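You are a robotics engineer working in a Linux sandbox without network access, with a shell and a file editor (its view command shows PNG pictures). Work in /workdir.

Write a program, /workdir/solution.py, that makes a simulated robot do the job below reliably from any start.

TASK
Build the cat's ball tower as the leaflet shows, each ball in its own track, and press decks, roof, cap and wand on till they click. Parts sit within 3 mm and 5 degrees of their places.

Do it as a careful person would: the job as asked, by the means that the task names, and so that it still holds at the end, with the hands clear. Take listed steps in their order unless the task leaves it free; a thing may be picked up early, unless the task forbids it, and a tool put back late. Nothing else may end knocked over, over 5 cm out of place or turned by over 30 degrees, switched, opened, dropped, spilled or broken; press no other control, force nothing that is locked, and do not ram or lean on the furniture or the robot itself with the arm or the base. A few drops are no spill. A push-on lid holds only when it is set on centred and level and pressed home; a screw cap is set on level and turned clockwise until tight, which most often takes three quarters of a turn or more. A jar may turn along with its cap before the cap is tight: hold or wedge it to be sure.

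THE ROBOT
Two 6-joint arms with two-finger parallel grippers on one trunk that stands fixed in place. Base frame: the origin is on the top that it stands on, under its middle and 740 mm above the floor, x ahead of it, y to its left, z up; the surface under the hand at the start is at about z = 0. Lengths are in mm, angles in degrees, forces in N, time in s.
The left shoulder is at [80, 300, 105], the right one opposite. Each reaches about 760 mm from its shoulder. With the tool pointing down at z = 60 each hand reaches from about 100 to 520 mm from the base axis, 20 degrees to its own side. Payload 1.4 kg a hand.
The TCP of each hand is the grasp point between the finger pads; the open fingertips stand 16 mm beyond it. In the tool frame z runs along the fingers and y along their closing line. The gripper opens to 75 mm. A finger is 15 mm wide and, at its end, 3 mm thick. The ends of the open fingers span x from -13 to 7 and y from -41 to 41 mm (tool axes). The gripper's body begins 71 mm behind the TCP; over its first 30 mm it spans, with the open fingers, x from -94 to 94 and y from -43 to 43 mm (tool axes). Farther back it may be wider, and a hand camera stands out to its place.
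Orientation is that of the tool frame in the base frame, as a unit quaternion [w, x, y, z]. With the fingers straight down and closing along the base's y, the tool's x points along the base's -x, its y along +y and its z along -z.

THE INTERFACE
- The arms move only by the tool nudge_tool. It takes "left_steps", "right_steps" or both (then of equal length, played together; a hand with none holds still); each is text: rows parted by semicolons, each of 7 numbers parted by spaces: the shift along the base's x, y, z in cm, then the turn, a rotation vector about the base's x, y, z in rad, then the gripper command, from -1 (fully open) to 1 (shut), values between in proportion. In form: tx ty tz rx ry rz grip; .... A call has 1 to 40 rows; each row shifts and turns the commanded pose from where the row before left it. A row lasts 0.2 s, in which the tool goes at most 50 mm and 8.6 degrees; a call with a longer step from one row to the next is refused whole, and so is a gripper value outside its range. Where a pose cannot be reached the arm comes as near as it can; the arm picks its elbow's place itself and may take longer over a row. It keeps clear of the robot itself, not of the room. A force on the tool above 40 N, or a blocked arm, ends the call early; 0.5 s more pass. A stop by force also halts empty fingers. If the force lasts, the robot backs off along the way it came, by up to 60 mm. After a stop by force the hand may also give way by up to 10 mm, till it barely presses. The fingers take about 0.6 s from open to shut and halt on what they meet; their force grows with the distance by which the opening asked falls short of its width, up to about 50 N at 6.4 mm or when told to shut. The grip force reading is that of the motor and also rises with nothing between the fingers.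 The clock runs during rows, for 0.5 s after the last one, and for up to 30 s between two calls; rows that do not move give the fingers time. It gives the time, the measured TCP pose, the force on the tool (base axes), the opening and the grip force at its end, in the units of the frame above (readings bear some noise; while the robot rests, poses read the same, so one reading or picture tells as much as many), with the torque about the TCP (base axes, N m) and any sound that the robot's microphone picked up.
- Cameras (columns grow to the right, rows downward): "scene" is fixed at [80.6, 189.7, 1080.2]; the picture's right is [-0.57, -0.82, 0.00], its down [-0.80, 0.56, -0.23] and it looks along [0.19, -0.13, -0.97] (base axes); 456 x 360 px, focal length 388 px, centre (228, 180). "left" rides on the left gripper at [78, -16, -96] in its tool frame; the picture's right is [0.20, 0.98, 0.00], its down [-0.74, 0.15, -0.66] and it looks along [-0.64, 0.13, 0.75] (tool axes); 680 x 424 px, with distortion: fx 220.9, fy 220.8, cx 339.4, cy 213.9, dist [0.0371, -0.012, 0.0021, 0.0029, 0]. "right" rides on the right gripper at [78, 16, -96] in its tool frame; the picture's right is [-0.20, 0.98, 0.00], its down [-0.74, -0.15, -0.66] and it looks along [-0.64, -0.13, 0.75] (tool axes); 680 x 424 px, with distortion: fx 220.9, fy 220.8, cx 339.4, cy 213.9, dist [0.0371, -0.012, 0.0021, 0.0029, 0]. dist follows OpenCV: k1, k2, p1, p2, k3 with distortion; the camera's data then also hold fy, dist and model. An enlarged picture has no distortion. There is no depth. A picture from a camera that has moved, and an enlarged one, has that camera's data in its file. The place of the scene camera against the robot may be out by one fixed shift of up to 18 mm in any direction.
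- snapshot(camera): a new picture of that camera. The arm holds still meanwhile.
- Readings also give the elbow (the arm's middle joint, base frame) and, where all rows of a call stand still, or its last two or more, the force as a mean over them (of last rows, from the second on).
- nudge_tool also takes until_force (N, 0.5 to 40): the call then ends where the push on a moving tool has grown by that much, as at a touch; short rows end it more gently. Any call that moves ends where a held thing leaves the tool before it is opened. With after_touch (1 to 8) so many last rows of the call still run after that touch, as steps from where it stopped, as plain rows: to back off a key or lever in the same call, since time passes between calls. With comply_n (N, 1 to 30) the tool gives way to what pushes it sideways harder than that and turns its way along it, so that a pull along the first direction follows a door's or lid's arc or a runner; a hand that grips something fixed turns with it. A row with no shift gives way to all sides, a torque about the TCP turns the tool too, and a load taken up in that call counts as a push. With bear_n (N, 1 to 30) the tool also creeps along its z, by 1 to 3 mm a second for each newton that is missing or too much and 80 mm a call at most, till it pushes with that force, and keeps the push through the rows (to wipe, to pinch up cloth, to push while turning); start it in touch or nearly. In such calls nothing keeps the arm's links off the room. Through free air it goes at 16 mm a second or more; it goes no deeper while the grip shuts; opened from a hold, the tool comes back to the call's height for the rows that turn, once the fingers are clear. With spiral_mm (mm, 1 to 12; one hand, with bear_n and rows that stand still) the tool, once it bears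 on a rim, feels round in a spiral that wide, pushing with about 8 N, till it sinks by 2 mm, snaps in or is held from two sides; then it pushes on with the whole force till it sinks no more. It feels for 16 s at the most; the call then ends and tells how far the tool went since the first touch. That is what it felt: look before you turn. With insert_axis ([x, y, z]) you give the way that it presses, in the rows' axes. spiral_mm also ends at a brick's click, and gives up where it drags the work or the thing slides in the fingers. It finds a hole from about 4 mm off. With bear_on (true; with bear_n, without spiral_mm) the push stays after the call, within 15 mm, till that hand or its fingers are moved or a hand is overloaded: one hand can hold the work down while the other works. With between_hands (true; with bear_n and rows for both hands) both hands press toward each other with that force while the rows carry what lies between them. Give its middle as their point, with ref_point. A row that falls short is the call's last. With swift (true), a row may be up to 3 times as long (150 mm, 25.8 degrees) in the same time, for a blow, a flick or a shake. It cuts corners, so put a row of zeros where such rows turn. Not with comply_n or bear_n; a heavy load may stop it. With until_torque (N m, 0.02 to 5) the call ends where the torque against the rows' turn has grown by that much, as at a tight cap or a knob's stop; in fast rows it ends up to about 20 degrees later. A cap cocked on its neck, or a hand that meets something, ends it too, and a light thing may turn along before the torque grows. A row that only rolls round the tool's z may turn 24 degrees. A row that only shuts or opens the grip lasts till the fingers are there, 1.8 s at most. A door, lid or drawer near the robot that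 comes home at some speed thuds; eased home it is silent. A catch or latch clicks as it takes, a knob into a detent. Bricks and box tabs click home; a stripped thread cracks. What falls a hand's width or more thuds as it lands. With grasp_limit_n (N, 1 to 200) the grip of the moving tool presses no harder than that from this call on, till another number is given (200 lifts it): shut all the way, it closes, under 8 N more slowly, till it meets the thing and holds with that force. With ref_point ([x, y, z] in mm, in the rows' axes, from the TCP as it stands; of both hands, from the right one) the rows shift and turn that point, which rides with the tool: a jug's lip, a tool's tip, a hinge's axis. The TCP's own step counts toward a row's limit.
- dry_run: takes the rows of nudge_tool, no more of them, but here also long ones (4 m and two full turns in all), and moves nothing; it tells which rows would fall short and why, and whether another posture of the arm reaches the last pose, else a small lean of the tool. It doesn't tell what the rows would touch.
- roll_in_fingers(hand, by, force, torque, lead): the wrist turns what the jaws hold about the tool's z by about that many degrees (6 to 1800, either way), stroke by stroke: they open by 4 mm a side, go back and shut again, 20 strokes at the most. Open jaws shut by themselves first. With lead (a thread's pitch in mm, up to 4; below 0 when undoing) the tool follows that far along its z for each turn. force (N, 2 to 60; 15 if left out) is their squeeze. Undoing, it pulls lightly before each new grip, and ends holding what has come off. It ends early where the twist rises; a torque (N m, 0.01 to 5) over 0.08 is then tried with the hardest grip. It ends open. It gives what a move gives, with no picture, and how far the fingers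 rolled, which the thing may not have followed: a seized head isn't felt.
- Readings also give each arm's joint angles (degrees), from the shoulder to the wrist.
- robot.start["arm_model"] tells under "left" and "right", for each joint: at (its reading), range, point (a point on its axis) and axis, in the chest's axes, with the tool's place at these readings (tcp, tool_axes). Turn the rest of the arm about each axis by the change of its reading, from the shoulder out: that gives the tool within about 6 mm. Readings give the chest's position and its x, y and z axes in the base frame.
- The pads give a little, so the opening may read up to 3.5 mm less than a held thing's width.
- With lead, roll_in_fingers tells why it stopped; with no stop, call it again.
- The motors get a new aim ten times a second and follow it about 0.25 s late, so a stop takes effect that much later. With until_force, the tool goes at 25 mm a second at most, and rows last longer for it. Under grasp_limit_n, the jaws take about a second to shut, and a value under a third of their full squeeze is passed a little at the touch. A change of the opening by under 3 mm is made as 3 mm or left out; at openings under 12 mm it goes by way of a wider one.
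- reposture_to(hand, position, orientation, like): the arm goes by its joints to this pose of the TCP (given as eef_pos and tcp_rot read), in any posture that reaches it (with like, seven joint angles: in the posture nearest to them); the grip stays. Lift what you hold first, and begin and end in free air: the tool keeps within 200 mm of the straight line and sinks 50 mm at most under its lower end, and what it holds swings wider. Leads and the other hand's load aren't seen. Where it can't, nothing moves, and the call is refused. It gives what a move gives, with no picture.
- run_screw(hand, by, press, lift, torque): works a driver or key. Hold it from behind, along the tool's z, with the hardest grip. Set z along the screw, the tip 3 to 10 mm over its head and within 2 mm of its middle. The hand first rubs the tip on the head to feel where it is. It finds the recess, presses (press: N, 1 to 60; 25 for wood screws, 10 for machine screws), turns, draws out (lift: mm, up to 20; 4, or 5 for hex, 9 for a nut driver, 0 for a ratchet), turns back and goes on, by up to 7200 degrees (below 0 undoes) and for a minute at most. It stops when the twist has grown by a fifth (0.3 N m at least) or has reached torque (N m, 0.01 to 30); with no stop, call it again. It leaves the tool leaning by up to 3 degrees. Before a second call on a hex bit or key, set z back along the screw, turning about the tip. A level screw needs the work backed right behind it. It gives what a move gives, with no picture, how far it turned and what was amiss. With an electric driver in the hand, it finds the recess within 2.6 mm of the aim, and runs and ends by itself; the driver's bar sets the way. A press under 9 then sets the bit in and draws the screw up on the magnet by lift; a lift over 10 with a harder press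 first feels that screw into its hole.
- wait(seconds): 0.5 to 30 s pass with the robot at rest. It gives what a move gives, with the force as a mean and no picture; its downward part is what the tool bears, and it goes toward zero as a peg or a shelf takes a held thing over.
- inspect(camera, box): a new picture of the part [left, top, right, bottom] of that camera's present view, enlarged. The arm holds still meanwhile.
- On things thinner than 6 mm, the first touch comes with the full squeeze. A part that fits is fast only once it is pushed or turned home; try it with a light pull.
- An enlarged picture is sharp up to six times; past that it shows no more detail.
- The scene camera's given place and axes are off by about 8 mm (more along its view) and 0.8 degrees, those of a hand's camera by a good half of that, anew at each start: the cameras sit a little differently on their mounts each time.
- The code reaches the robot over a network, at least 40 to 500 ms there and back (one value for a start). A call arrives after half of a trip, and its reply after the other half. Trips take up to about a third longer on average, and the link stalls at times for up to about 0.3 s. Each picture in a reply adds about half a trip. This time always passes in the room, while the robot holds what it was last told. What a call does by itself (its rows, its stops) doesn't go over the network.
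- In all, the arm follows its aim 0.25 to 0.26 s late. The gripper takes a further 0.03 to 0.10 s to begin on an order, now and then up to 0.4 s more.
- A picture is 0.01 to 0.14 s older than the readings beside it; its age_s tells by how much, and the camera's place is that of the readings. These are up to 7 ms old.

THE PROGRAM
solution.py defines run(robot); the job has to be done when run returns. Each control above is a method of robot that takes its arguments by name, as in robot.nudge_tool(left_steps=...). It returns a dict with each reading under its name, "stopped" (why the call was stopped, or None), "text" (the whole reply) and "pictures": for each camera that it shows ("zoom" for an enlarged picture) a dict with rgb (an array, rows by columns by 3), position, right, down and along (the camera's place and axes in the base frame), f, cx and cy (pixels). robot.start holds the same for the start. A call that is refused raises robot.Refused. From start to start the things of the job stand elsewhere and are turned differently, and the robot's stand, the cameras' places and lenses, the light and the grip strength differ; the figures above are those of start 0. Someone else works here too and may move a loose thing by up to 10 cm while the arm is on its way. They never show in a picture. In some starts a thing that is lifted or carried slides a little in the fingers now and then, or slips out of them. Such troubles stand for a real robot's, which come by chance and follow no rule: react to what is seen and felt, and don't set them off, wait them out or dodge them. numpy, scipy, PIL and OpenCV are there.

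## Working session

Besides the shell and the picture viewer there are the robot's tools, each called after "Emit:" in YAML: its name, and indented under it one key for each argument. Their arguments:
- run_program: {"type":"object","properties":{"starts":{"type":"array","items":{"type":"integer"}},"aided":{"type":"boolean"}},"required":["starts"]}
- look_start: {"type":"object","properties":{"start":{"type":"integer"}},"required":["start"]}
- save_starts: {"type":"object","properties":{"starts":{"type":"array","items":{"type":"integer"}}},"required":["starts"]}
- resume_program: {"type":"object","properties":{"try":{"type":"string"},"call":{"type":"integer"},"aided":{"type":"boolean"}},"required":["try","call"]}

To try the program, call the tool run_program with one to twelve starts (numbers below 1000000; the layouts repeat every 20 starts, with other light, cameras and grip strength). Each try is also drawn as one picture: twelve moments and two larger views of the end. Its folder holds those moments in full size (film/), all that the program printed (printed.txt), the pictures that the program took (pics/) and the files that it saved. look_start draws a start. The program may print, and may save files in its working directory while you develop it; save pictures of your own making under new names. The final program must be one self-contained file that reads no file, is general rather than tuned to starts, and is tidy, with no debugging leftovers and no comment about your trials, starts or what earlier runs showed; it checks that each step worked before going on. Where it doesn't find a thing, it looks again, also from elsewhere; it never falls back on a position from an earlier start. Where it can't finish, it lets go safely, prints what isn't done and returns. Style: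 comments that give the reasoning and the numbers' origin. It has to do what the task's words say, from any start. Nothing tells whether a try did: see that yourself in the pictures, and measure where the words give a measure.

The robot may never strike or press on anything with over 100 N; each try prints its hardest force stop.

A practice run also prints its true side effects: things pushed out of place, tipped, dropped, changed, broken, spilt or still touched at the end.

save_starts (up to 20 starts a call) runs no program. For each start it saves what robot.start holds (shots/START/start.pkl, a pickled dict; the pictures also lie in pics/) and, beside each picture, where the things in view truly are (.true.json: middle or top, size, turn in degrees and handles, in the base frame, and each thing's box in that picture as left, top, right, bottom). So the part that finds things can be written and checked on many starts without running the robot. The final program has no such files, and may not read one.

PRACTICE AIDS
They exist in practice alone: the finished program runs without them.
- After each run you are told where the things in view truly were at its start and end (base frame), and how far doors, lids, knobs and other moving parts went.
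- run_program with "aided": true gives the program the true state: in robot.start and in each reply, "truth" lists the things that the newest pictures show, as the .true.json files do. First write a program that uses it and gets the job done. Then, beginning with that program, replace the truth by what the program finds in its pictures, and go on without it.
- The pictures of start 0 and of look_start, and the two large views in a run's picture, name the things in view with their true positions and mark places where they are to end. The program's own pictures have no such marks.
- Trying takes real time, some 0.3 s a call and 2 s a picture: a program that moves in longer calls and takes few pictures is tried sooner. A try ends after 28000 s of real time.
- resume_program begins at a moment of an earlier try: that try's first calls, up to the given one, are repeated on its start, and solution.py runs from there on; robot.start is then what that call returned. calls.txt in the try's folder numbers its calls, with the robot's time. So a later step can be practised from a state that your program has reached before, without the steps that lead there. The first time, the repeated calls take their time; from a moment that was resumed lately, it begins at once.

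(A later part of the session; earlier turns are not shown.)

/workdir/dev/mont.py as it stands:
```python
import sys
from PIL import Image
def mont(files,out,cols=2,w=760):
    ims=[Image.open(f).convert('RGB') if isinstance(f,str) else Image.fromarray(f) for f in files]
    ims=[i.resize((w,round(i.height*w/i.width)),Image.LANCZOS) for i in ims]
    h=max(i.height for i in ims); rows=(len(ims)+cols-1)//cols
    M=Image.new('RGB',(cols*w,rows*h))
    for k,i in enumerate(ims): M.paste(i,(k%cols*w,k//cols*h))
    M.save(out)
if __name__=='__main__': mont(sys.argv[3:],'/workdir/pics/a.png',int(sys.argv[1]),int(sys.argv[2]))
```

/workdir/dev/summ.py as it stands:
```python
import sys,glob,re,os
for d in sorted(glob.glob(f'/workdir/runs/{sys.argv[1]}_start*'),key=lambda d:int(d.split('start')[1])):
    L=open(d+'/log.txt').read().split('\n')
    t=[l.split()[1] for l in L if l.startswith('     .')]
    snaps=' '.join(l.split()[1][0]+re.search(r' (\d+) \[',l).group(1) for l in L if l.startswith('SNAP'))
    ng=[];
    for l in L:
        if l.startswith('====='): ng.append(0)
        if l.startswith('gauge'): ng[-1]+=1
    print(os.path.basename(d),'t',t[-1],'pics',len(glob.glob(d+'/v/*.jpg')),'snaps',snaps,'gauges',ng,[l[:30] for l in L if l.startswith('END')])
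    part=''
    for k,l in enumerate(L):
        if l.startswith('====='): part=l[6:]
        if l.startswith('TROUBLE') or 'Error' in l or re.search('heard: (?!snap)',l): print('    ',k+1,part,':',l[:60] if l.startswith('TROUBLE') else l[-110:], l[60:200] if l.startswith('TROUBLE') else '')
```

Emit:
run_program:
  starts: [4,5,6,7,8,9,10,11,12,13,15,18]
  aided: true

```text
start 4: the program crashed; ended at 605 s after 310 calls; force stops 0; side effects: none; picture: runs/018_start4/film.png
truly, at the start (base frame, mm): ball tower foot middle [367.0, 42.0, 30.0], turned -91.0 degrees; track ball middle [279.0, 369.0, 22.0], turned -88.0 degrees; track ball middle [281.0, 299.0, 22.0], turned -88.0 degrees; track ball middle [283.0, 229.0, 22.0], turned -88.0 degrees; catnip pot middle [286.0, -157.0, 28.0], turned -84.0 degrees; wide deck middle [434.0, 304.0, 33.0], turned -88.0 degrees; narrow deck middle [480.0, -202.0, 33.0], turned -84.0 degrees; tower roof middle [341.0, -280.0, 24.0], turned -84.0 degrees; vented cap middle [358.0, -149.0, 16.0], turned -84.0 degrees; teaser wand middle [545.0, -304.0, 59.0], turned -84.0 degrees; parts tray middle [389.0, 303.0, 7.0], turned -88.0 degrees; parts tray middle [416.0, -229.0, 9.0], turned -84.0 degrees; leaflet middle [664.0, 298.0, 133.0], turned -89.0 degrees; orange t-shirt middle [673.0, -41.0, 32.0], its own corners (two of the hem, then the upper outer ends) [[594.0, -45.0, 1.0], [666.0, -37.0, 1.0], [722.0, -139.0, 1.0], [618.0, 36.0, 1.0]], the middle of its top edge [757.0, -64.0, 5.0], 21% lying open
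truly, at the end (base frame, mm): ball tower foot middle [367.0, 42.0, 30.0], turned -91.0 degrees; track ball middle [298.0, 99.0, 24.0], turned -145.0 degrees; track ball middle [309.0, 89.0, 70.0], turned -127.0 degrees; track ball middle [322.0, 78.0, 116.0], turned -110.0 degrees; catnip pot middle [367.0, 43.0, 181.0], turned -68.0 degrees; wide deck middle [367.0, 42.0, 77.0], turned -130.0 degrees; narrow deck middle [367.0, 42.0, 123.0], turned -48.0 degrees; tower roof middle [367.0, 42.0, 160.0], turned -38.0 degrees; vented cap middle [367.0, 43.0, 210.0], turned -120.0 degrees; teaser wand middle [545.0, -304.0, 59.0], turned -84.0 degrees; parts tray middle [389.0, 303.0, 7.0], turned -88.0 degrees; parts tray middle [416.0, -229.0, 9.0], turned -84.0 degrees; leaflet middle [664.0, 298.0, 133.0], turned -89.0 degrees
wand: the wand is nowhere to be seen
wand: the wand is nowhere to be seen
wand: the wand is nowhere to be seen
wand: the wand is nowhere to be seen
Traceback (most recent call last):
  File "solution.py", line 1447, in run
    try: _run(Counted(robot))
         ~~~~^^^^^^^^^^^^^^^^
  File "solution.py", line 1380, in run
    Job(robot).run()
    ~~~~~~~~~~~~~~^^
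  File "solution.py", line 1373, in run
    self.step(part)
    ~~~~~~~~~^^^^^^
  File "solution.py", line 1365, in step
    raise Trouble(f'the {part.name} is not in its place')
<run_path>.Trouble: the wand is not in its place

start 5: the program crashed; ended at 363 s after 213 calls; force stops 0; side effects: tower pot is still touched; picture: runs/018_start5/film.png
truly, at the start (base frame, mm): ball tower foot middle [326.0, 6.0, 30.0], turned -83.0 degrees; track ball middle [232.0, 340.0, 22.0], turned -90.0 degrees; track ball middle [232.0, 270.0, 22.0], turned -90.0 degrees; track ball middle [232.0, 200.0, 22.0], turned -90.0 degrees; wide deck middle [385.0, 270.0, 33.0], turned -90.0 degrees; narrow deck middle [403.0, -254.0, 33.0], turned -81.0 degrees; tower roof middle [269.0, -340.0, 24.0], turned -81.0 degrees; vented cap middle [278.0, -209.0, 16.0], turned -81.0 degrees; teaser wand middle [473.0, -352.0, 59.0], turned -81.0 degrees; parts tray middle [340.0, 270.0, 7.0], turned -90.0 degrees; parts tray middle [341.0, -285.0, 9.0], turned -81.0 degrees; leaflet middle [620.0, 284.0, 133.0], turned -90.0 degrees; orange t-shirt middle [623.0, -91.0, 32.0], its own corners (two of the hem, then the upper outer ends) [[544.0, -95.0, 1.0], [616.0, -87.0, 1.0], [672.0, -189.0, 1.0], [568.0, -14.0, 1.0]], the middle of its top edge [707.0, -114.0, 5.0], 21% lying open
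truly, at the end (base frame, mm): ball tower foot middle [326.0, 6.0, 30.0], turned -83.0 degrees; track ball middle [266.0, 73.0, 24.0], turned -111.0 degrees; track ball middle [277.0, 61.0, 70.0], turned -87.0 degrees; track ball middle [287.0, 49.0, 116.0], turned -107.0 degrees; catnip pot middle [204.0, -224.0, 209.0], turned -78.0 degrees; wide deck middle [326.0, 6.0, 77.0], turned -134.0 degrees; narrow deck middle [326.0, 6.0, 123.0], turned -39.0 degrees; tower roof middle [326.0, 6.0, 160.0], turned 9.0 degrees; vented cap middle [278.0, -209.0, 16.0], turned -81.0 degrees; teaser wand middle [473.0, -352.0, 59.0], turned -81.0 degrees; parts tray middle [341.0, -285.0, 9.0], turned -81.0 degrees; parts tray middle [340.0, 270.0, 7.0], turned -90.0 degrees
catnip pot: no clear way for the right hand
catnip pot: no clear way for the right hand
catnip pot: no clear way for the right hand
catnip pot: no clear way for the right hand
Traceback (most recent call last):
  File "solution.py", line 1360, in step
    return self.attempt(part)
           ~~~~~~~~~~~~^^^^^^
  File "solution.py", line 1342, in attempt
    (self.lay_ball if part.is_ball else self.set_on)(arm, part)
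    ~~~~~~~~~~~~~~~~~~~~~~~~~~~~~~~~~~~~~~~~~~~~~~~~^^^^^^^^^^^
  File "solution.py", line 1299, in set_on
    self.travel(arm, *upright_at(arm, goal + (part.lead + TRANSIT) * UP, stance(arm.bearing(goal), arm.tilt)))
    ~~~~~~~~~~~^^^^^^^^^^^^^^^^^^^^^^^^^^^^^^^^^^^^^^^^^^^^^^^^^^^^^^^^^^^^^^^^^^^^^^^^^^^^^^^^^^^^^^^^^^^^^^^
  File "solution.py", line 908, in travel
    raise Trouble(f'no clear way for the {arm.side} hand')
<run_path>.Trouble: no clear way for the right hand

During handling of the above exception, another exception occurred:

Traceback (most recent call last):
  File "solution.py", line 1447, in run
    try: _run(Counted(robot))
         ~~~~^^^^^^^^^^^^^^^^
  File "solution.py", line 1380, in run
    Job(robot).run()
    ~~~~~~~~~~~~~~^^
  File "solution.py", line 1373, in run
    self.step(part)
    ~~~~~~~~~^^^^^^
  File "solution.py", line 1364, in step
    self.recover()
    ~~~~~~~~~~~~^^
  File "solution.py", line 1353, in recover
    arm.glide([arm.joints(arm.p + 45 * UP, arm.R, give=30)], 10)
               ~~~~~~~~~~^^^^^^^^^^^^^^^^^^^^^^^^^^^^^^^^^
  File "solution.py", line 668, in joints
    raise Trouble(f'the {self.side} arm does not reach that far')
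<run_path>.Trouble: the right arm does not reach that far

start 6: the program ran to its end; ended at 568 s after 310 calls; force stops 0; side effects: none; picture: runs/018_start6/film.png
truly, at the start (base frame, mm): ball tower foot middle [373.0, -41.0, 30.0], turned -84.0 degrees; track ball middle [282.0, 290.0, 22.0], turned -90.0 degrees; track ball middle [282.0, 150.0, 22.0], turned -90.0 degrees; catnip pot middle [273.0, -219.0, 28.0], turned -93.0 degrees; wide deck middle [435.0, 220.0, 33.0], turned -90.0 degrees; narrow deck middle [458.0, -293.0, 33.0], turned -93.0 degrees; tower roof middle [309.0, -349.0, 24.0], turned -93.0 degrees; vented cap middle [345.0, -222.0, 16.0], turned -93.0 degrees; parts tray middle [391.0, -310.0, 9.0], turned -93.0 degrees; parts tray middle [390.0, 220.0, 7.0], turned -90.0 degrees; leaflet middle [670.0, 204.0, 133.0], turned -90.0 degrees; orange t-shirt middle [673.0, -141.0, 32.0], its own corners (two of the hem, then the upper outer ends) [[594.0, -145.0, 1.0], [666.0, -137.0, 1.0], [722.0, -239.0, 1.0], [618.0, -64.0, 1.0]], the middle of its top edge [757.0, -164.0, 5.0], 21% lying open
truly, at the end (base frame, mm): ball tower foot middle [373.0, -41.0, 30.0], turned -84.0 degrees; track ball middle [313.0, 22.0, 24.0], turned -135.0 degrees; track ball middle [321.0, 11.0, 70.0], turned -118.0 degrees; track ball middle [333.0, 1.0, 116.0], turned -103.0 degrees; catnip pot middle [374.0, -40.0, 181.0], turned -81.0 degrees; wide deck middle [373.0, -41.0, 77.0], turned -126.0 degrees; narrow deck middle [373.0, -41.0, 123.0], turned -53.0 degrees; tower roof middle [373.0, -41.0, 160.0], turned -42.0 degrees; vented cap middle [374.0, -40.0, 210.0], turned -127.0 degrees; teaser wand middle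 [374.0, -40.0, 264.0], turned -40.0 degrees; parts tray middle [391.0, -310.0, 9.0], turned -93.0 degrees; parts tray middle [390.0, 220.0, 7.0], turned -90.0 degrees; leaflet middle [670.0, 204.0, 133.0], turned -90.0 degrees

start 7: the program ran to its end; ended at 554 s after 314 calls; force stops 0; side effects: none; picture: runs/018_start7/film.png
truly, at the start (base frame, mm): ball tower foot middle [320.0, -38.0, 30.0], turned -94.0 degrees; track ball middle [232.0, 290.0, 22.0], turned -90.0 degrees; track ball middle [232.0, 220.0, 22.0], turned -90.0 degrees; track ball middle [232.0, 150.0, 22.0], turned -90.0 degrees; catnip pot middle [231.0, -236.0, 28.0], turned -88.0 degrees; wide deck middle [385.0, 220.0, 33.0], turned -90.0 degrees; narrow deck middle [421.0, -296.0, 33.0], turned -88.0 degrees; tower roof middle [277.0, -363.0, 24.0], turned -88.0 degrees; vented cap middle [303.0, -234.0, 16.0], turned -88.0 degrees; teaser wand middle [478.0, -403.0, 59.0], turned -88.0 degrees; parts tray middle [356.0, -318.0, 9.0], turned -88.0 degrees; parts tray middle [340.0, 220.0, 7.0], turned -90.0 degrees; leaflet middle [623.0, 262.0, 133.0], turned -89.0 degrees; orange t-shirt middle [623.0, -141.0, 32.0], its own corners (two of the hem, then the upper outer ends) [[544.0, -145.0, 1.0], [616.0, -137.0, 1.0], [672.0, -239.0, 1.0], [568.0, -64.0, 1.0]], the middle of its top edge [707.0, -164.0, 5.0], 21% lying open
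truly, at the end (base frame, mm): ball tower foot middle [320.0, -38.0, 30.0], turned -94.0 degrees; track ball middle [265.0, 32.0, 24.0], turned -178.0 degrees; track ball middle [273.0, 19.0, 70.0], turned -158.0 degrees; track ball middle [283.0, 7.0, 116.0], turned -104.0 degrees; catnip pot middle [320.0, -37.0, 181.0], turned -26.0 degrees; wide deck middle [320.0, -38.0, 77.0], turned -129.0 degrees; narrow deck middle [320.0, -38.0, 123.0], turned -43.0 degrees; tower roof middle [320.0, -38.0, 160.0], turned -27.0 degrees; vented cap middle [320.0, -37.0, 210.0], turned -128.0 degrees; teaser wand middle [320.0, -37.0, 264.0], turned -30.0 degrees; parts tray middle [356.0, -318.0, 9.0], turned -88.0 degrees; parts tray middle [339.0, 221.0, 7.0], turned -90.0 degrees; leaflet middle [623.0, 262.0, 133.0], turned -89.0 degrees; orange t-shirt middle [623.0, -141.0, 32.0], its own corners (two of the hem, then the upper outer ends) [[544.0, -145.0, 1.0], [616.0, -137.0, 1.0], [672.0, -239.0, 1.0], [568.0, -64.0, 1.0]], the middle of its top edge [707.0, -164.0, 5.0], 21% lying open

start 8: the program ran to its end; ended at 694 s after 330 calls; force stops 0; side effects: none; picture: runs/018_start8/film.png
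truly, at the start (base frame, mm): ball tower foot middle [379.0, 62.0, 30.0], turned -86.0 degrees; track ball middle [282.0, 390.0, 22.0], turned -90.0 degrees; track ball middle [282.0, 320.0, 22.0], turned -90.0 degrees; track ball middle [282.0, 250.0, 22.0], turned -90.0 degrees; catnip pot middle [272.0, -137.0, 28.0], turned -99.0 degrees; wide deck middle [435.0, 320.0, 33.0], turned -90.0 degrees; narrow deck middle [447.0, -230.0, 33.0], turned -99.0 degrees; tower roof middle [293.0, -270.0, 24.0], turned -99.0 degrees; vented cap middle [343.0, -148.0, 16.0], turned -99.0 degrees; teaser wand middle [484.0, -346.0, 59.0], turned -99.0 degrees; parts tray middle [390.0, 320.0, 7.0], turned -90.0 degrees; parts tray middle [379.0, -240.0, 9.0], turned -99.0 degrees; leaflet middle [667.0, 355.0, 133.0], turned -89.0 degrees; orange t-shirt middle [673.0, -41.0, 32.0], its own corners (two of the hem, then the upper outer ends) [[594.0, -45.0, 1.0], [666.0, -37.0, 1.0], [722.0, -139.0, 1.0], [618.0, 36.0, 1.0]], the middle of its top edge [757.0, -64.0, 5.0], 21% lying open
truly, at the end (base frame, mm): ball tower foot middle [379.0, 62.0, 30.0], turned -86.0 degrees; track ball middle [309.0, 115.0, 24.0], turned -148.0 degrees; track ball middle [325.0, 104.0, 70.0], turned -131.0 degrees; track ball middle [333.0, 98.0, 116.0], turned -115.0 degrees; catnip pot middle [380.0, 62.0, 181.0], turned -72.0 degrees; wide deck middle [379.0, 62.0, 77.0], turned -130.0 degrees; narrow deck middle [379.0, 62.0, 123.0], turned -56.0 degrees; tower roof middle [379.0, 62.0, 160.0], turned -58.0 degrees; vented cap middle [380.0, 62.0, 210.0], turned -117.0 degrees; teaser wand middle [380.0, 62.0, 264.0], turned -49.0 degrees; parts tray middle [379.0, -240.0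, 9.0], turned -99.0 degrees; parts tray middle [390.0, 320.0, 7.0], turned -90.0 degrees; leaflet middle [667.0, 355.0, 133.0], turned -89.0 degrees
catnip pot: the fingers missed the catnip pot

start 9: the program crashed; ended at 470 s after 295 calls; force stops 0; side effects: none; picture: runs/018_start9/film.png
truly, at the start (base frame, mm): ball tower foot middle [379.0, -87.0, 30.0], turned -85.0 degrees; track ball middle [282.0, 240.0, 22.0], turned -90.0 degrees; track ball middle [282.0, 170.0, 22.0], turned -90.0 degrees; track ball middle [282.0, 100.0, 22.0], turned -90.0 degrees; catnip pot middle [252.0, -318.0, 28.0], turned -78.0 degrees; wide deck middle [435.0, 170.0, 33.0], turned -90.0 degrees; narrow deck middle [450.0, -344.0, 33.0], turned -78.0 degrees; tower roof middle [319.0, -435.0, 24.0], turned -78.0 degrees; vented cap middle [323.0, -303.0, 16.0], turned -78.0 degrees; teaser wand middle [524.0, -439.0, 59.0], turned -78.0 degrees; parts tray middle [389.0, -377.0, 9.0], turned -78.0 degrees; parts tray middle [390.0, 170.0, 7.0], turned -90.0 degrees; leaflet middle [669.0, 212.0, 133.0], turned -92.0 degrees; orange t-shirt middle [673.0, -191.0, 32.0], its own corners (two of the hem, then the upper outer ends) [[594.0, -195.0, 1.0], [666.0, -187.0, 1.0], [722.0, -289.0, 1.0], [618.0, -114.0, 1.0]], the middle of its top edge [757.0, -214.0, 5.0], 21% lying open
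truly, at the end (base frame, mm): ball tower foot middle [379.0, -87.0, 30.0], turned -85.0 degrees; catnip pot middle [252.0, -318.0, 28.0], turned -78.0 degrees; wide deck middle [379.0, -87.0, 77.0], turned -123.0 degrees; narrow deck middle [379.0, -87.0, 123.0], turned -37.0 degrees; tower roof middle [379.0, -87.0, 160.0], turned -16.0 degrees; vented cap middle [323.0, -303.0, 16.0], turned -78.0 degrees; teaser wand middle [524.0, -439.0, 59.0], turned -78.0 degrees; parts tray middle [389.0, -377.0, 9.0], turned -78.0 degrees; parts tray middle [390.0, 170.0, 7.0], turned -90.0 degrees
catnip pot: the catnip pot is nowhere to be seen
catnip pot: the catnip pot is nowhere to be seen
catnip pot: the catnip pot is nowhere to be seen
catnip pot: the catnip pot is nowhere to be seen
Traceback (most recent call last):
  File "solution.py", line 1447, in run
    try: _run(Counted(robot))
         ~~~~^^^^^^^^^^^^^^^^
  File "solution.py", line 1380, in run
    Job(robot).run()
    ~~~~~~~~~~~~~~^^
  File "solution.py", line 1373, in run
    self.step(part)
    ~~~~~~~~~^^^^^^
  File "solution.py", line 1365, in step
    raise Trouble(f'the {part.name} is not in its place')
<run_path>.Trouble: the catnip pot is not in its place

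start 10: the program ran to its end; ended at 529 s after 296 calls; force stops 0; side effects: none; picture: runs/018_start10/film.png
truly, at the start (base frame, mm): ball tower foot middle [337.0, 5.0, 30.0], turned 173.0 degrees; track ball middle [282.0, 340.0, 22.0], turned -90.0 degrees; track ball middle [282.0, 270.0, 22.0], turned -90.0 degrees; track ball middle [282.0, 200.0, 22.0], turned -90.0 degrees; catnip pot middle [266.0, -183.0, 28.0], turned -99.0 degrees; wide deck middle [435.0, 270.0, 33.0], turned -90.0 degrees; narrow deck middle [442.0, -276.0, 33.0], turned -99.0 degrees; tower roof middle [288.0, -316.0, 24.0], turned -99.0 degrees; vented cap middle [337.0, -194.0, 16.0], turned -99.0 degrees; teaser wand middle [478.0, -390.0, 59.0], turned -99.0 degrees; parts tray middle [390.0, 270.0, 7.0], turned -90.0 degrees; parts tray middle [373.0, -285.0, 9.0], turned -99.0 degrees; leaflet middle [661.0, 257.0, 133.0], turned -90.0 degrees; orange t-shirt middle [673.0, -91.0, 32.0], its own corners (two of the hem, then the upper outer ends) [[594.0, -95.0, 1.0], [666.0, -87.0, 1.0], [722.0, -189.0, 1.0], [618.0, -14.0, 1.0]], the middle of its top edge [757.0, -114.0, 5.0], 21% lying open
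truly, at the end (base frame, mm): ball tower foot middle [337.0, 5.0, 30.0], turned 173.0 degrees; track ball middle [278.0, 71.0, 24.0], turned -148.0 degrees; track ball middle [291.0, 57.0, 70.0], turned -130.0 degrees; track ball middle [298.0, 49.0, 116.0], turned -112.0 degrees; catnip pot middle [337.0, 5.0, 181.0], turned -79.0 degrees; wide deck middle [337.0, 5.0, 77.0], turned -133.0 degrees; narrow deck middle [337.0, 5.0, 123.0], turned -56.0 degrees; tower roof middle [337.0, 5.0, 160.0], turned -48.0 degrees; vented cap middle [337.0, 5.0, 210.0], turned -117.0 degrees; teaser wand middle [337.0, 5.0, 264.0], turned -39.0 degrees; parts tray middle [373.0, -285.0, 9.0], turned -99.0 degrees; parts tray middle [390.0, 270.0, 7.0], turned -90.0 degrees; leaflet middle [661.0, 257.0, 133.0], turned -90.0 degrees

start 11: the program ran to its end; ended at 559 s after 330 calls; force stops 0; side effects: none; picture: runs/018_start11/film.png
truly, at the start (base frame, mm): ball tower foot middle [359.0, -67.0, 30.0], turned 85.0 degrees; track ball middle [282.0, 290.0, 22.0], turned -90.0 degrees; track ball middle [282.0, 220.0, 22.0], turned -90.0 degrees; catnip pot middle [268.0, -247.0, 28.0], turned -92.0 degrees; wide deck middle [435.0, 220.0, 33.0], turned -90.0 degrees; narrow deck middle [453.0, -319.0, 33.0], turned -92.0 degrees; tower roof middle [305.0, -376.0, 24.0], turned -92.0 degrees; vented cap middle [340.0, -249.0, 16.0], turned -92.0 degrees; parts tray middle [387.0, -336.0, 9.0], turned -92.0 degrees; parts tray middle [390.0, 220.0, 7.0], turned -90.0 degrees; leaflet middle [663.0, 247.0, 133.0], turned -92.0 degrees; orange t-shirt middle [673.0, -141.0, 32.0], its own corners (two of the hem, then the upper outer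 ends) [[594.0, -145.0, 1.0], [666.0, -137.0, 1.0], [722.0, -239.0, 1.0], [618.0, -64.0, 1.0]], the middle of its top edge [757.0, -164.0, 5.0], 21% lying open
truly, at the end (base frame, mm): ball tower foot middle [359.0, -66.0, 30.0], turned 85.0 degrees; track ball middle [307.0, 3.0, 24.0], turned -137.0 degrees; track ball middle [318.0, -11.0, 70.0], turned -122.0 degrees; track ball middle [325.0, -19.0, 116.0], turned -107.0 degrees; catnip pot middle [358.0, -67.0, 181.0], turned -59.0 degrees; wide deck middle [359.0, -66.0, 77.0], turned -132.0 degrees; narrow deck middle [359.0, -66.0, 123.0], turned -51.0 degrees; tower roof middle [359.0, -66.0, 160.0], turned -36.0 degrees; vented cap middle [358.0, -67.0, 210.0], turned -128.0 degrees; teaser wand middle [358.0, -67.0, 264.0], turned -34.0 degrees; parts tray middle [387.0, -336.0, 9.0], turned -92.0 degrees; parts tray middle [390.0, 220.0, 7.0], turned -90.0 degrees; leaflet middle [663.0, 247.0, 133.0], turned -92.0 degrees; orange t-shirt middle [673.0, -141.0, 32.0], its own corners (two of the hem, then the upper outer ends) [[594.0, -145.0, 1.0], [666.0, -137.0, 1.0], [722.0, -239.0, 1.0], [618.0, -64.0, 1.0]], the middle of its top edge [757.0, -164.0, 5.0], 21% lying open
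catnip pot: the catnip pot is not where it was

start 12: the program ran to its end; ended at 610 s after 319 calls; force stops 0; side effects: none; picture: runs/018_start12/film.png
truly, at the start (base frame, mm): ball tower foot middle [344.0, 0.0, 30.0], turned 87.0 degrees; track ball middle [282.0, 340.0, 22.0], turned -90.0 degrees; track ball middle [282.0, 270.0, 22.0], turned -90.0 degrees; track ball middle [282.0, 200.0, 22.0], turned -90.0 degrees; catnip pot middle [252.0, -213.0, 28.0], turned -86.0 degrees; wide deck middle [435.0, 270.0, 33.0], turned -90.0 degrees; narrow deck middle [444.0, -265.0, 33.0], turned -86.0 degrees; tower roof middle [303.0, -338.0, 24.0], turned -86.0 degrees; vented cap middle [324.0, -208.0, 16.0], turned -86.0 degrees; teaser wand middle [506.0, -369.0, 59.0], turned -86.0 degrees; parts tray middle [390.0, 270.0, 7.0], turned -90.0 degrees; parts tray middle [380.0, -290.0, 9.0], turned -86.0 degrees; leaflet middle [660.0, 290.0, 133.0], turned -90.0 degrees; orange t-shirt middle [673.0, -91.0, 32.0], its own corners (two of the hem, then the upper outer ends) [[594.0, -95.0, 1.0], [666.0, -87.0, 1.0], [722.0, -189.0, 1.0], [618.0, -14.0, 1.0]], the middle of its top edge [757.0, -114.0, 5.0], 21% lying open
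truly, at the end (base frame, mm): ball tower foot middle [344.0, 0.0, 30.0], turned 87.0 degrees; track ball middle [280.0, 61.0, 24.0], turned -147.0 degrees; track ball middle [292.0, 51.0, 70.0], turned -129.0 degrees; track ball middle [301.0, 41.0, 116.0], turned -113.0 degrees; catnip pot middle [344.0, 0.0, 181.0], turned -34.0 degrees; wide deck middle [344.0, 0.0, 77.0], turned -141.0 degrees; narrow deck middle [344.0, 0.0, 123.0], turned -45.0 degrees; tower roof middle [344.0, 0.0, 160.0], turned -31.0 degrees; vented cap middle [344.0, 0.0, 210.0], turned -118.0 degrees; teaser wand middle [344.0, 0.0, 264.0], turned -28.0 degrees; parts tray middle [380.0, -290.0, 9.0], turned -86.0 degrees; parts tray middle [390.0, 270.0, 7.0], turned -90.0 degrees; leaflet middle [660.0, 290.0, 133.0], turned -90.0 degrees
narrow deck: the right arm stopped short (stopped in row 10 (right hand): the held thing left the tool; the commanded pose is now the measured one)

start 13: the program ran to its end; ended at 532 s after 301 calls; force stops 0; side effects: none; picture: runs/018_start13/film.png
truly, at the start (base frame, mm): ball tower foot middle [375.0, -91.0, 30.0], turned -93.0 degrees; track ball middle [282.0, 240.0, 22.0], turned -90.0 degrees; track ball middle [282.0, 170.0, 22.0], turned -90.0 degrees; track ball middle [282.0, 100.0, 22.0], turned -90.0 degrees; catnip pot middle [272.0, -270.0, 28.0], turned -94.0 degrees; wide deck middle [435.0, 170.0, 33.0], turned -90.0 degrees; narrow deck middle [455.0, -348.0, 33.0], turned -94.0 degrees; tower roof middle [305.0, -401.0, 24.0], turned -94.0 degrees; vented cap middle [344.0, -275.0, 16.0], turned -94.0 degrees; teaser wand middle [502.0, -459.0, 59.0], turned -94.0 degrees; parts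 tray middle [388.0, -363.0, 9.0], turned -94.0 degrees; parts tray middle [390.0, 170.0, 7.0], turned -90.0 degrees; leaflet middle [665.0, 217.0, 133.0], turned -91.0 degrees; orange t-shirt middle [673.0, -191.0, 32.0], its own corners (two of the hem, then the upper outer ends) [[594.0, -195.0, 1.0], [666.0, -187.0, 1.0], [722.0, -289.0, 1.0], [618.0, -114.0, 1.0]], the middle of its top edge [757.0, -214.0, 5.0], 21% lying open
truly, at the end (base frame, mm): ball tower foot middle [375.0, -91.0, 30.0], turned -93.0 degrees; track ball middle [324.0, -19.0, 24.0], turned -116.0 degrees; track ball middle [332.0, -31.0, 70.0], turned -111.0 degrees; track ball middle [341.0, -43.0, 116.0], turned -99.0 degrees; catnip pot middle [375.0, -91.0, 181.0], turned -39.0 degrees; wide deck middle [375.0, -91.0, 77.0], turned -122.0 degrees; narrow deck middle [375.0, -91.0, 123.0], turned -53.0 degrees; tower roof middle [375.0, -91.0, 160.0], turned -45.0 degrees; vented cap middle [375.0, -91.0, 210.0], turned -134.0 degrees; teaser wand middle [375.0, -91.0, 264.0], turned -42.0 degrees; parts tray middle [388.0, -363.0, 9.0], turned -94.0 degrees; parts tray middle [390.0, 170.0, 7.0], turned -90.0 degrees; leaflet middle [665.0, 217.0, 133.0], turned -91.0 degrees; orange t-shirt middle [673.0, -191.0, 32.0], its own corners (two of the hem, then the upper outer ends) [[594.0, -195.0, 1.0], [666.0, -187.0, 1.0], [722.0, -289.0, 1.0], [618.0, -114.0, 1.0]], the middle of its top edge [757.0, -214.0, 5.0], 21% lying open

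start 15: the program crashed; ended at 493 s after 256 calls; force stops 0; side effects: none; picture: runs/018_start15/film.png
truly, at the start (base frame, mm): ball tower foot middle [326.0, 60.0, 30.0], turned -89.0 degrees; track ball middle [231.0, 406.0, 22.0], turned -90.0 degrees; track ball middle [232.0, 336.0, 22.0], turned -90.0 degrees; track ball middle [232.0, 266.0, 22.0], turned -90.0 degrees; catnip pot middle [211.0, -115.0, 28.0], turned -89.0 degrees; wide deck middle [385.0, 336.0, 33.0], turned -90.0 degrees; narrow deck middle [400.0, -178.0, 33.0], turned -89.0 degrees; tower roof middle [255.0, -243.0, 24.0], turned -89.0 degrees; vented cap middle [283.0, -115.0, 16.0], turned -89.0 degrees; teaser wand middle [455.0, -286.0, 59.0], turned -89.0 degrees; parts tray middle [340.0, 336.0, 7.0], turned -90.0 degrees; parts tray middle [334.0, -199.0, 9.0], turned -89.0 degrees; leaflet middle [623.0, 356.0, 133.0], turned -90.0 degrees; orange t-shirt middle [623.0, -41.0, 32.0], its own corners (two of the hem, then the upper outer ends) [[544.0, -45.0, 1.0], [616.0, -37.0, 1.0], [672.0, -139.0, 1.0], [568.0, 36.0, 1.0]], the middle of its top edge [707.0, -64.0, 5.0], 21% lying open
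truly, at the end (base frame, mm): ball tower foot middle [326.0, 60.0, 30.0], turned -89.0 degrees; track ball middle [257.0, 117.0, 24.0], turned -162.0 degrees; track ball middle [270.0, 107.0, 70.0], turned -103.0 degrees; track ball middle [281.0, 98.0, 116.0], turned -82.0 degrees; catnip pot middle [211.0, -115.0, 28.0], turned -89.0 degrees; wide deck middle [326.0, 60.0, 77.0], turned -138.0 degrees; narrow deck middle [326.0, 60.0, 123.0], turned -55.0 degrees; tower roof middle [326.0, 60.0, 160.0], turned -23.0 degrees; vented cap middle [283.0, -115.0, 16.0], turned -89.0 degrees; teaser wand middle [455.0, -286.0, 59.0], turned -89.0 degrees; parts tray middle [339.0, 335.0, 7.0], turned -89.0 degrees; parts tray middle [334.0, -199.0, 9.0], turned -89.0 degrees; leaflet middle [649.0, 358.0, 133.0], turned -85.0 degrees
catnip pot: the catnip pot is not where it was
catnip pot: the catnip pot is nowhere to be seen
catnip pot: the catnip pot is nowhere to be seen
catnip pot: the catnip pot is nowhere to be seen
Traceback (most recent call last):
  File "solution.py", line 1447, in run
    try: _run(Counted(robot))
         ~~~~^^^^^^^^^^^^^^^^
  File "solution.py", line 1380, in run
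    Job(robot).run()
    ~~~~~~~~~~~~~~^^
  File "solution.py", line 1373, in run
    self.step(part)
    ~~~~~~~~~^^^^^^
  File "solution.py", line 1365, in step
    raise Trouble(f'the {part.name} is not in its place')
<run_path>.Trouble: the catnip pot is not in its place

start 18: the program ran to its end; ended at 589 s after 339 calls; force stops 0; side effects: none; picture: runs/018_start18/film.png
truly, at the start (base frame, mm): ball tower foot middle [377.0, -141.0, 30.0], turned -92.0 degrees; track ball middle [282.0, 190.0, 22.0], turned -90.0 degrees; track ball middle [282.0, 120.0, 22.0], turned -90.0 degrees; track ball middle [282.0, 50.0, 22.0], turned -90.0 degrees; catnip pot middle [259.0, -410.0, 28.0], turned -70.0 degrees; wide deck middle [435.0, 120.0, 33.0], turned -90.0 degrees; narrow deck middle [458.0, -405.0, 33.0], turned -70.0 degrees; tower roof middle [343.0, -515.0, 24.0], turned -70.0 degrees; vented cap middle [327.0, -384.0, 16.0], turned -70.0 degrees; teaser wand middle [546.0, -487.0, 59.0], turned -70.0 degrees; parts tray middle [390.0, 120.0, 7.0], turned -90.0 degrees; leaflet middle [660.0, 140.0, 133.0], turned -90.0 degrees; parts tray middle [403.0, -447.0, 9.0], turned -70.0 degrees
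truly, at the end (base frame, mm): ball tower foot middle [377.0, -141.0, 30.0], turned -92.0 degrees; track ball middle [327.0, -69.0, 24.0], turned -106.0 degrees; track ball middle [335.0, -80.0, 70.0], turned -104.0 degrees; track ball middle [345.0, -93.0, 116.0], turned -95.0 degrees; catnip pot middle [378.0, -141.0, 181.0], turned -17.0 degrees; wide deck middle [377.0, -141.0, 77.0], turned -119.0 degrees; narrow deck middle [377.0, -141.0, 123.0], turned -27.0 degrees; tower roof middle [377.0, -141.0, 160.0], turned -5.0 degrees; vented cap middle [378.0, -141.0, 210.0], turned -30.0 degrees; teaser wand middle [378.0, -141.0, 264.0], turned -21.0 degrees; parts tray middle [403.0, -447.0, 9.0], turned -69.0 degrees; parts tray middle [390.0, 120.0, 7.0], turned -90.0 degrees; leaflet middle [660.0, 140.0, 133.0], turned -90.0 degrees; orange t-shirt middle [673.0, -241.0, 32.0], its own corners (two of the hem, then the upper outer ends) [[594.0, -245.0, 1.0], [666.0, -237.0, 1.0], [722.0, -339.0, 1.0], [618.0, -164.0, 1.0]], the middle of its top edge [757.0, -264.0, 5.0], 21% lying open
cap: the fingers missed the cap
```

```bash
cd /workdir; python3 dev/summ.py 018; grep -n "scan.*wand" runs/018_start4/log.txt | cut -c1-200 | head -5;  grep -n "scan.*pot\|see.*pot" runs/018_start9/log.txt runs/018_start15/log.txt runs/018_start11/log.txt| cut -c1-200 | head -30
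```

```text
018_start4 t 604.2 pics 133 snaps w24 n24 r24 c16 gauges [0, 3, 0, 3, 0, 3, 3, 5] ['END real 684.24 cpu 38.46']
     304 cap right 35 : TROUBLE the wand is nowhere to be seen 
     311 cap right 35 : TROUBLE the wand is nowhere to be seen 
     318 cap right 35 : TROUBLE the wand is nowhere to be seen 
     325 cap right 35 : TROUBLE the wand is nowhere to be seen 
018_start5 t 362.7 pics 89 snaps w24 n24 r24 gauges [0, 3, 0, 3, 0, 3, 0, 0, 0, 0] ['END real 464.06 cpu 30.11']
     230 catnip pot right 31 : TROUBLE no clear way for the right hand 
     235 catnip pot right 31 : TROUBLE no clear way for the right hand 
     240 catnip pot right 31 : TROUBLE no clear way for the right hand 
     245 catnip pot right 31 : TROUBLE no clear way for the right hand 
018_start6 t 568.4 pics 133 snaps w24 n24 r24 c16 w28 gauges [0, 3, 0, 4, 0, 3, 4, 4, 5] ['END real 708.61 cpu 47.1']
018_start7 t 554.1 pics 135 snaps w24 n24 r24 c20 w20 gauges [0, 3, 0, 3, 0, 3, 3, 5, 6] ['END real 684.22 cpu 49.23']
018_start8 t 694.1 pics 141 snaps w24 n24 r24 c16 w20 gauges [0, 3, 0, 3, 0, 3, 0, 4, 4, 6] ['END real 809.97 cpu 46.57']
     225 catnip pot right 39 : TROUBLE the fingers missed the catnip pot 
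018_start9 t 469.8 pics 160 snaps w20 n24 r24 gauges [0, 3, 0, 3, 0, 3] ['END real 579.86 cpu 30.84']
     239 roof right 23 : TROUBLE the catnip pot is nowhere to be seen 
     258 roof right 23 : TROUBLE the catnip pot is nowhere to be seen 
     278 roof right 23 : TROUBLE the catnip pot is nowhere to be seen 
     297 roof right 23 : TROUBLE the catnip pot is nowhere to be seen 
018_start10 t 529.0 pics 124 snaps w24 n24 r24 c16 w20 gauges [0, 3, 0, 3, 0, 3, 4, 3, 3] ['END real 661.58 cpu 43.25']
018_start11 t 559.2 pics 142 snaps w24 n24 r24 c24 w28 gauges [0, 3, 0, 4, 0, 3, 0, 5, 9, 3] ['END real 734.12 cpu 50.47']
     223 catnip pot right 29 : TROUBLE the catnip pot is not where it was 
018_start12 t 610.3 pics 134 snaps w24 n20 r24 c16 w24 gauges [0, 3, 0, 0, 3, 0, 3, 4, 3, 5] ['END real 739.61 cpu 45.42']
     125 narrow deck right 19 : TROUBLE the right arm stopped short (stopped in row 10 (righ t hand): the held thing left the tool; the commanded pose is now the measured one)
018_start13 t 532.0 pics 126 snaps w20 n24 r24 c20 w28 gauges [0, 3, 0, 4, 0, 3, 5, 4, 3] ['END real 676.79 cpu 44.94']
018_start15 t 492.3 pics 123 snaps w24 n24 r24 gauges [0, 3, 0, 3, 0, 3, 0] ['END real 571.65 cpu 28.88']
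     225 catnip pot left 33 : TROUBLE the catnip pot is not where it was 
     239 catnip pot left 33 : TROUBLE the catnip pot is nowhere to be seen 
     251 catnip pot left 33 : TROUBLE the catnip pot is nowhere to be seen 
     264 catnip pot left 33 : TROUBLE the catnip pot is nowhere to be seen 
018_start18 t 589.0 pics 144 snaps w24 n24 r24 c16 w24 gauges [0, 3, 0, 3, 0, 3, 5, 0, 5, 6] ['END real 724.8 cpu 50.26']
     275 cap right 29 : TROUBLE the fingers missed the cap 
runs/018_start9/log.txt:7:scan left catnip pot [ 327.2 -151.4    4. ] 0.85 -> [ 315.3 -176.9    0.3] 2.82 0.37 TRUE [252.0, -318.0] 4.0 tilt 0 [v7]
runs/018_start9/log.txt:8:scan left catnip pot [ 270.7 -158.7    4. ] 0.81 -> [ 248.2 -151.4   13.1] 3.05 0.3 TRUE [252.0, -318.0] 4.0 tilt 0 [v8]
runs/018_start9/log.txt:9:scan left catnip pot [546.1 548.8   4. ] 0.35 -> [541.7 552.3   3.3] 1.36 0.3 TRUE [252.0, -318.0] 4.0 tilt 0 [v9]
runs/018_start9/log.txt:18:scan right catnip pot [ 291.1 -659.4    4. ] 0.43 -> [ 299.4 -637.2    4.3] 3.43 0.14 TRUE [252.0, -318.0] 4.0 tilt 0 [v18]
runs/018_start9/log.txt:22:scan right catnip pot [240.5  98.4   4. ] 0.4 -> [247.4  82.5  11. ] 8.33 0.23 TRUE [252.0, -318.0] 4.0 tilt 0 [v22]
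runs/018_start9/log.txt:23:scan right catnip pot [ 249.9 -311.9    4. ] 0.26 -> [ 257.8 -316.   -10. ] 2.27 0.48 TRUE [252.0, -318.0] 4.0 tilt 0 [v23]
runs/018_start9/log.txt:26:scan right catnip pot [ 476.3 -437.6    4. ] 0.3 -> [ 458.1 -433.3   12.3] 6.9 0.19 TRUE [252.0, -318.0] 4.0 tilt 0 [v26]
runs/018_start9/log.txt:222:scan left catnip pot [ 284.4 -223.3    4. ] 0.94 -> [ 284.1 -220.3    5.9] 0.67 0.32 TRUE [252.0, -318.0] 4.0 tilt 0 [v89]
runs/018_start9/log.txt:223:scan left catnip pot [ 288.6 -188.2    4. ] 0.88 -> [ 277.5 -196.2    4. ] 3.84 0.3 TRUE [252.0, -318.0] 4.0 tilt 0 [v90]
runs/018_start9/log.txt:224:scan left catnip pot [ 353.8 -120.9    4. ] 0.71 -> [364.8 -98.8   1. ] 7.1 0.45 TRUE [252.0, -318.0] 4.0 tilt 0 [v91]
runs/018_start9/log.txt:226:scan right catnip pot [ 274.9 -210.2    4. ] 0.62 -> [ 267.7 -199.7   28.7] 7.7 0.22 TRUE [252.0, -318.0] 4.0 tilt 0 [v93]
runs/018_start9/log.txt:227:scan right catnip pot [ 305.8 -149.3    4. ] 0.27 -> [ 308.9 -172.    16.2] 2.1 0.28 TRUE [252.0, -318.0] 4.0 tilt 0 [v94]
runs/018_start9/log.txt:229:scan left catnip pot [ 368.5 -115.     4. ] 0.79 -> [ 384.4 -146.3   -0.4] 8.12 0.29 TRUE [252.0, -318.0] 4.0 tilt 0 [v96]
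runs/018_start9/log.txt:230:scan left catnip pot [333.6   9.5   4. ] 0.6 -> [339.2  -2.   -4.9] 2.21 0.33 TRUE [252.0, -318.0] 4.0 tilt 0 [v97]
runs/018_start9/log.txt:231:scan left catnip pot [286.1 -35.    4. ] 0.55 -> [297.7 -36.3  -1. ] 1.95 0.38 TRUE [252.0, -318.0] 4.0 tilt 0 [v98]
runs/018_start9/log.txt:233:scan right catnip pot [ 243.1 -312.2    4. ] 0.49 -> [ 250.5 -318.5  -13.6] 2.01 0.46 TRUE [252.0, -318.0] 4.0 tilt 0 [v100]
runs/018_start9/log.txt:234:scan right catnip pot [ 349.5 -178.6    4. ] 0.3 -> [ 348.2 -189.5  -11.3] 12.4 0.13 TRUE [252.0, -318.0] 4.0 tilt 0 [v101]
runs/018_start9/log.txt:235:scan right catnip pot [ 463.1 -400.3    4. ] 0.27 -> [ 433.4 -393.4   18.6] 10.34 0.18 TRUE [252.0, -318.0] 4.0 tilt 0 [v102]
runs/018_start9/log.txt:238:scan right catnip pot [ 477.  -438.1    4. ] 0.38 -> [ 448.8 -423.6   17.6] 8.83 0.19 TRUE [252.0, -318.0] 4.0 tilt 0 [v105]
runs/018_start9/log.txt:241:scan left catnip pot [ 353.3 -115.     4. ] 0.81 -> [ 339.3 -114.3    9.5] 2.57 0.3 TRUE [252.0, -318.0] 4.0 tilt 0 [v107]
runs/018_start9/log.txt:242:scan left catnip pot [ 285.  -184.7    4. ] 0.8 -> [ 274.5 -173.1   13.7] 3.37 0.33 TRUE [252.0, -318.0] 4.0 tilt 0 [v108]
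runs/018_start9/log.txt:243:scan left catnip pot [325.7   8.3   4. ] 0.58 -> [329.   13.1   6.8] 1.3 0.35 TRUE [252.0, -318.0] 4.0 tilt 0 [v109]
runs/018_start9/log.txt:245:scan right catnip pot [439.  -26.4   4. ] 0.74 -> [432.3 -23.3  -0.3] 8.4 0.18 TRUE [252.0, -318.0] 4.0 tilt 0 [v111]
runs/018_start9/log.txt:246:scan right catnip pot [ 272.7 -207.6    4. ] 0.4 -> [ 256.9 -207.    46.6] 8.27 0.22 TRUE [252.0, -318.0] 4.0 tilt 0 [v112]
runs/018_start9/log.txt:247:scan right catnip pot [ 305.2 -147.5    4. ] 0.28 -> [ 305.5 -170.3   15.5] 2.81 0.27 TRUE [252.0, -318.0] 4.0 tilt 0 [v113]
runs/018_start9/log.txt:249:scan left catnip pot [332.9  11.5   4. ] 0.51 -> [330.3   2.5   0.3] 1.67 0.33 TRUE [252.0, -318.0] 4.0 tilt 0 [v115]
runs/018_start9/log.txt:250:scan left catnip pot [284.5 -33.3   4. ] 0.47 -> [295.6 -29.9   1.8] 1.85 0.38 TRUE [252.0, -318.0] 4.0 tilt 0 [v116]
runs/018_start9/log.txt:252:scan right catnip pot [ 242.8 -312.1    4. ] 0.48 -> [ 250.6 -318.5  -13.5] 0.45 0.45 TRUE [252.0, -318.0] 4.0 tilt 0 [v118]
runs/018_start9/log.txt:253:scan right catnip pot [ 370.1 -192.3    4. ] 0.26 -> [ 350.2 -189.2  -12.6] 12.82 0.13 TRUE [252.0, -318.0] 4.0 tilt 0 [v119]
runs/018_start9/log.txt:254:scan right catnip pot [ 465.9 -395.2    4. ] 0.26 -> [ 429.  -391.9   21.2] 11.15 0.17 TRUE [252.0, -318.0] 4.0 tilt 0 [v120]
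```

```bash
cd /workdir && grep -n "pot" runs/018_start15/log.txt | cut -c1-200 | head -14; sed -n 208,226p runs/018_start15/log.txt | cut -c1-200; python3 dev/mont.py 3 520 runs/018_start9/v/0{17,23}.jpg runs/018_start9/v/100.jpg runs/018_start4/v/0{03,04,05,06,07,08,09,10,11}.jpg; head -24 runs/018_start4/log.txt | cut -c1-150
```

```text
10:scan left catnip pot [477.6 546.    4. ] 0.57 -> [476.1 548.3   2.8] 2.42 0.27 TRUE [211.0, -115.0] 4.0 tilt 0 [v10]
16:scan right catnip pot [ 239.5 -252.3    4. ] 0.63 -> [ 230.3 -262.7   15.3] 7.62 0.24 TRUE [211.0, -115.0] 4.0 tilt 0 [v16]
19:scan right catnip pot [288.4 101.4   4. ] 0.78 -> [301.5 103.9   0.2] 5.96 0.28 TRUE [211.0, -115.0] 4.0 tilt 0 [v19]
20:scan right catnip pot [ 418.8 -291.6    4. ] 0.32 -> [ 403.9 -265.5   19.3] 4.21 0.19 TRUE [211.0, -115.0] 4.0 tilt 0 [v20]
219:scan left catnip pot [631.2 197.7   4. ] 0.73 -> [612.  198.3   8.7] 2.73 0.66 TRUE [211.0, -115.0] 4.0 tilt 0 [v85]
220:===== catnip pot left 33
224:see left catnip pot [597.9 203.1  26.8] [-22.9   5.7  22.8] 9.0 0.41 TRUE [211.0, -115.0] 4.0 tilt 0 [v87]
225:TROUBLE the catnip pot is not where it was
227:scan left catnip pot [523.9 593.    4. ] 0.58 -> [529.9 599.2  -4.2] 13.25 0.4 TRUE [211.0, -115.0] 4.0 tilt 0 [v89]
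228:scan left catnip pot [357.5 -36.5   4. ] 0.47 -> [348.2 -25.8  13. ] 2.68 0.29 TRUE [211.0, -115.0] 4.0 tilt 0 [v90]
229:scan left catnip pot [199.9 -31.4   4. ] 0.45 -> [192.2 -10.7  19.2] 4.73 0.24 TRUE [211.0, -115.0] 4.0 tilt 0 [v91]
232:scan left catnip pot [251.3 144.    4. ] 0.27 -> [264.2 159.4  24.5] 6.5 0.24 TRUE [211.0, -115.0] 4.0 tilt 0 [v94]
234:scan right catnip pot [ 529.8 -623.5    4. ] 0.53 -> [ 525.7 -622.2    6.7] 0.33 0.26 TRUE [211.0, -115.0] 4.0 tilt 0 [v96]
235:scan right catnip pot [253.3 125.6   4. ] 0.36 -> [250.  119.7   7.9] 1.03 0.28 TRUE [211.0, -115.0] 4.0 tilt 0 [v97]
   sight left roof [-0.   0.6  1.5] [-0.2 -0. ] 0.82 0.9 surprise [-0.6  0.3  0. ] TRUE [326.0, 60.0] 141.0 tilt 0 TRUE [326.0, 60.0] 0.0 tilt 0 [v82]
     . 360.7 r 10 [328.9  50.5 178.3] e [18.9 25.  53.4] [11.2 -8.5 -0. ] F [-1.7 -2.4 14.5] w 49.7 
     . 362.2 r 4 [328.6  49.6 177.5] e [25.  32.3 64.8] [ 13.9 -10.8  -0. ] F [-1.7 -3.1 17.1] w 49.7 
     . 363.6 r 3 [327.9  48.3 173.9] e [30.9 39.6 72.5] [ 16.5 -12.7   0. ] F [-1.9 -3.2 20.6] w 49.7  heard: snap
SNAP roof 24 [-1.9 -3.2 20.6]
     . 366.3 r 10 [329.5  51.9 179.7] e [-1.   1.1  3.7] [ 1.   0.1 -0.3] F [ 0.3 -0.5  2.1] w 49.7 
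     . 367.7 r 2 [329.7  51.8 179.7] e [-0.8  1.   3.7] [ 1.  -0.1 -0.2] F [-0.5 -0.8  0.4] w 74.7 
     . 370.2 r 9 [331.7  53.1 227.8] e [-0.2 -0.6  1.4] [ 0.6  0.2 -0.3] F [-0.3 -1.1 -0.8] w 74.7 
   sight left roof [-0.2  0.2  0.2] [-0.2 -0.3] 0.94 0.91 surprise [-0.3  0.2  0.2] TRUE [326.0, 60.0] 140.0 tilt 0 TRUE [326.0, 60.0] 0.0 tilt 0 [v83]
MARK 7 after call 195
     . 375.6 l 17 [264.  227.8 164.1] e [ 1.2  0.5 -1.7] [0.1 0.2 0.2] F [ 2.4  0.4 -0.2] w 75.1 
scan left catnip pot [631.2 197.7   4. ] 0.73 -> [612.  198.3   8.7] 2.73 0.66 TRUE [211.0, -115.0] 4.0 tilt 0 [v85]
===== catnip pot left 33
     . 381.3 r 21 [227.7 -74.2 300.9] e [0.7 2.7 1.9] [ 1.  -0.7  0.5] F [0.8 0.7 1. ] w 74.7 
tower right [-1.   1.5 -4.2] 1.28 0.9 TRUE [326.0, 60.0] 0.0 tilt 0 [v86]
     . 388.3 l 26 [628.9 197.2 148.8] e [ 8.4 -0.7 33.3] [-0.3 -5.4 -0.3] F [-2.1  0.4  3.5] w 75.1 
see left catnip pot [597.9 203.1  26.8] [-22.9   5.7  22.8] 9.0 0.41 TRUE [211.0, -115.0] 4.0 tilt 0 [v87]
TROUBLE the catnip pot is not where it was
     . 394.5 l 25 [263.2 226.7 165.9] e [ 0.4 -0.6  0. ] [-0.1 -0.4  0. ] F [0.5 0.8 0.5] w 75.1 
mount left [ 2.1 -2.7 -1.6] 0.3
mount right [-2.3  0.  -2.8] 0.12
     . 4.5 l 17 [262.7 227.  164.7] e [ 0.6  0.5 -0.3] [-0.2  0.   0.2] F [-0.2 -0.5  0.3] w 75.0 
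mount left [ 2.1 -2.7 -1.6] 0.3
tower left [-6.1  7.2  6.6] 1.02 0.77 TRUE [367.0, 42.0] 0.0 tilt 0 [v5]
scan left wide deck [437.  298.1   4. ] 0.89 -> [435.7 297.7   4.1] 0.16 0.7 TRUE [434.0, 304.0] 4.0 tilt 0 [v6]
scan left cap [ 347.  -158.4    4. ] 0.9 -> [ 345.5 -155.8    4.3] 0.46 0.92 TRUE [358.0, -149.0] 4.0 tilt 0 [v7]
scan left catnip pot [ 266.7 -161.3    4. ] 1.07 -> [ 273.5 -161.     4.5] 0.38 0.93 TRUE [286.0, -157.0] 4.0 tilt 0 [v8]
scan left red ball [282.2 367.1  21.5] 0.86 -> [284.9 369.9  16.8] 0.0 1.0 [[279.0, 369.0, 22.0], [281.0, 299.0, 22.0], [283.0, 229.0, 22.0]] [v9]
scan left blue ball [283.  296.9  21.5] 0.69 -> [285.3 297.9  16.7] 0.0 1.0 [[279.0, 369.0, 22.0], [281.0, 299.0, 22.0], [283.0, 229.0, 22.0]] [v10]
scan left yellow ball [282.6 226.6  21.5] 0.92 -> [283.2 226.5  20. ] 0.0 1.0 [[279.0, 369.0, 22.0], [281.0, 299.0, 22.0], [283.0, 229.0, 22.0]] [v11]
     . 11.3 r 16 [ 272.8 -336.1  165.1] e [1.  1.2 0.1] [0.2 0.1 0.2] F [ 2.2 -0.1  1.1] w 75.0 
mount right [-2.4  0.  -2.9] 0.21
scan right narrow deck [ 500.9 -197.3    4. ] 0.72 -> [ 483.5 -203.7   16.4] 4.41 0.7 TRUE [480.0, -202.0] 4.0 tilt 0 [v14]
scan right roof [ 338.2 -280.8    4. ] 0.98 -> [ 338.2 -281.     4.2] 0.2 0.82 TRUE [341.0, -280.0] 4.0 tilt 0 [v15]
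     . 16.1 l 15 [182.6 125.2 163.3] e [-0.8  1.3 -1.7] [0.2 0.3 0.1] F [-0.2  0.  -1. ] w 75.0 
     . 19.9 r 15 [ 255.  -209.   164.9] e [ 0.1  0.1 -0.1] [ 0.3  0.3 -0.9] F [0.6 0.5 0.2] w 75.0 
     . 26.4 l 28 [245.9 407.9 163.4] e [-0.4  0.4 -1.6] [0.5 0.8 0.2] F [ 1.   0.3 -0.3] w 75.0 
     . 33.0 r 28 [ 169.7 -487.5  164.1] e [ 2.1 -1.3 -0.9] [0.1 0.1 0.5] F [-0.7 -1.3  0.8] w 75.0 
MARK 1 after call 25
===== red ball left 15
     . 40.9 r 35 [248.4 -92.1 175.4] e [ 1.1 -2.3  0.4] [-0.2  0.1 -0.8] F [0.4 0.8 1.8] w 75.0 
tower right [ 1.9 21.7 14.7] 0.81 0.91 TRUE [367.0, 42.0] 0.0 tilt 0 [v20]
     . 44.6 l 12 [281.9 368.6 114.4] e [-0.5  1.4 -0.6] [0.1 0.3 0.4] F [ 0.2 -0.2  0.6] w 75.0 
```

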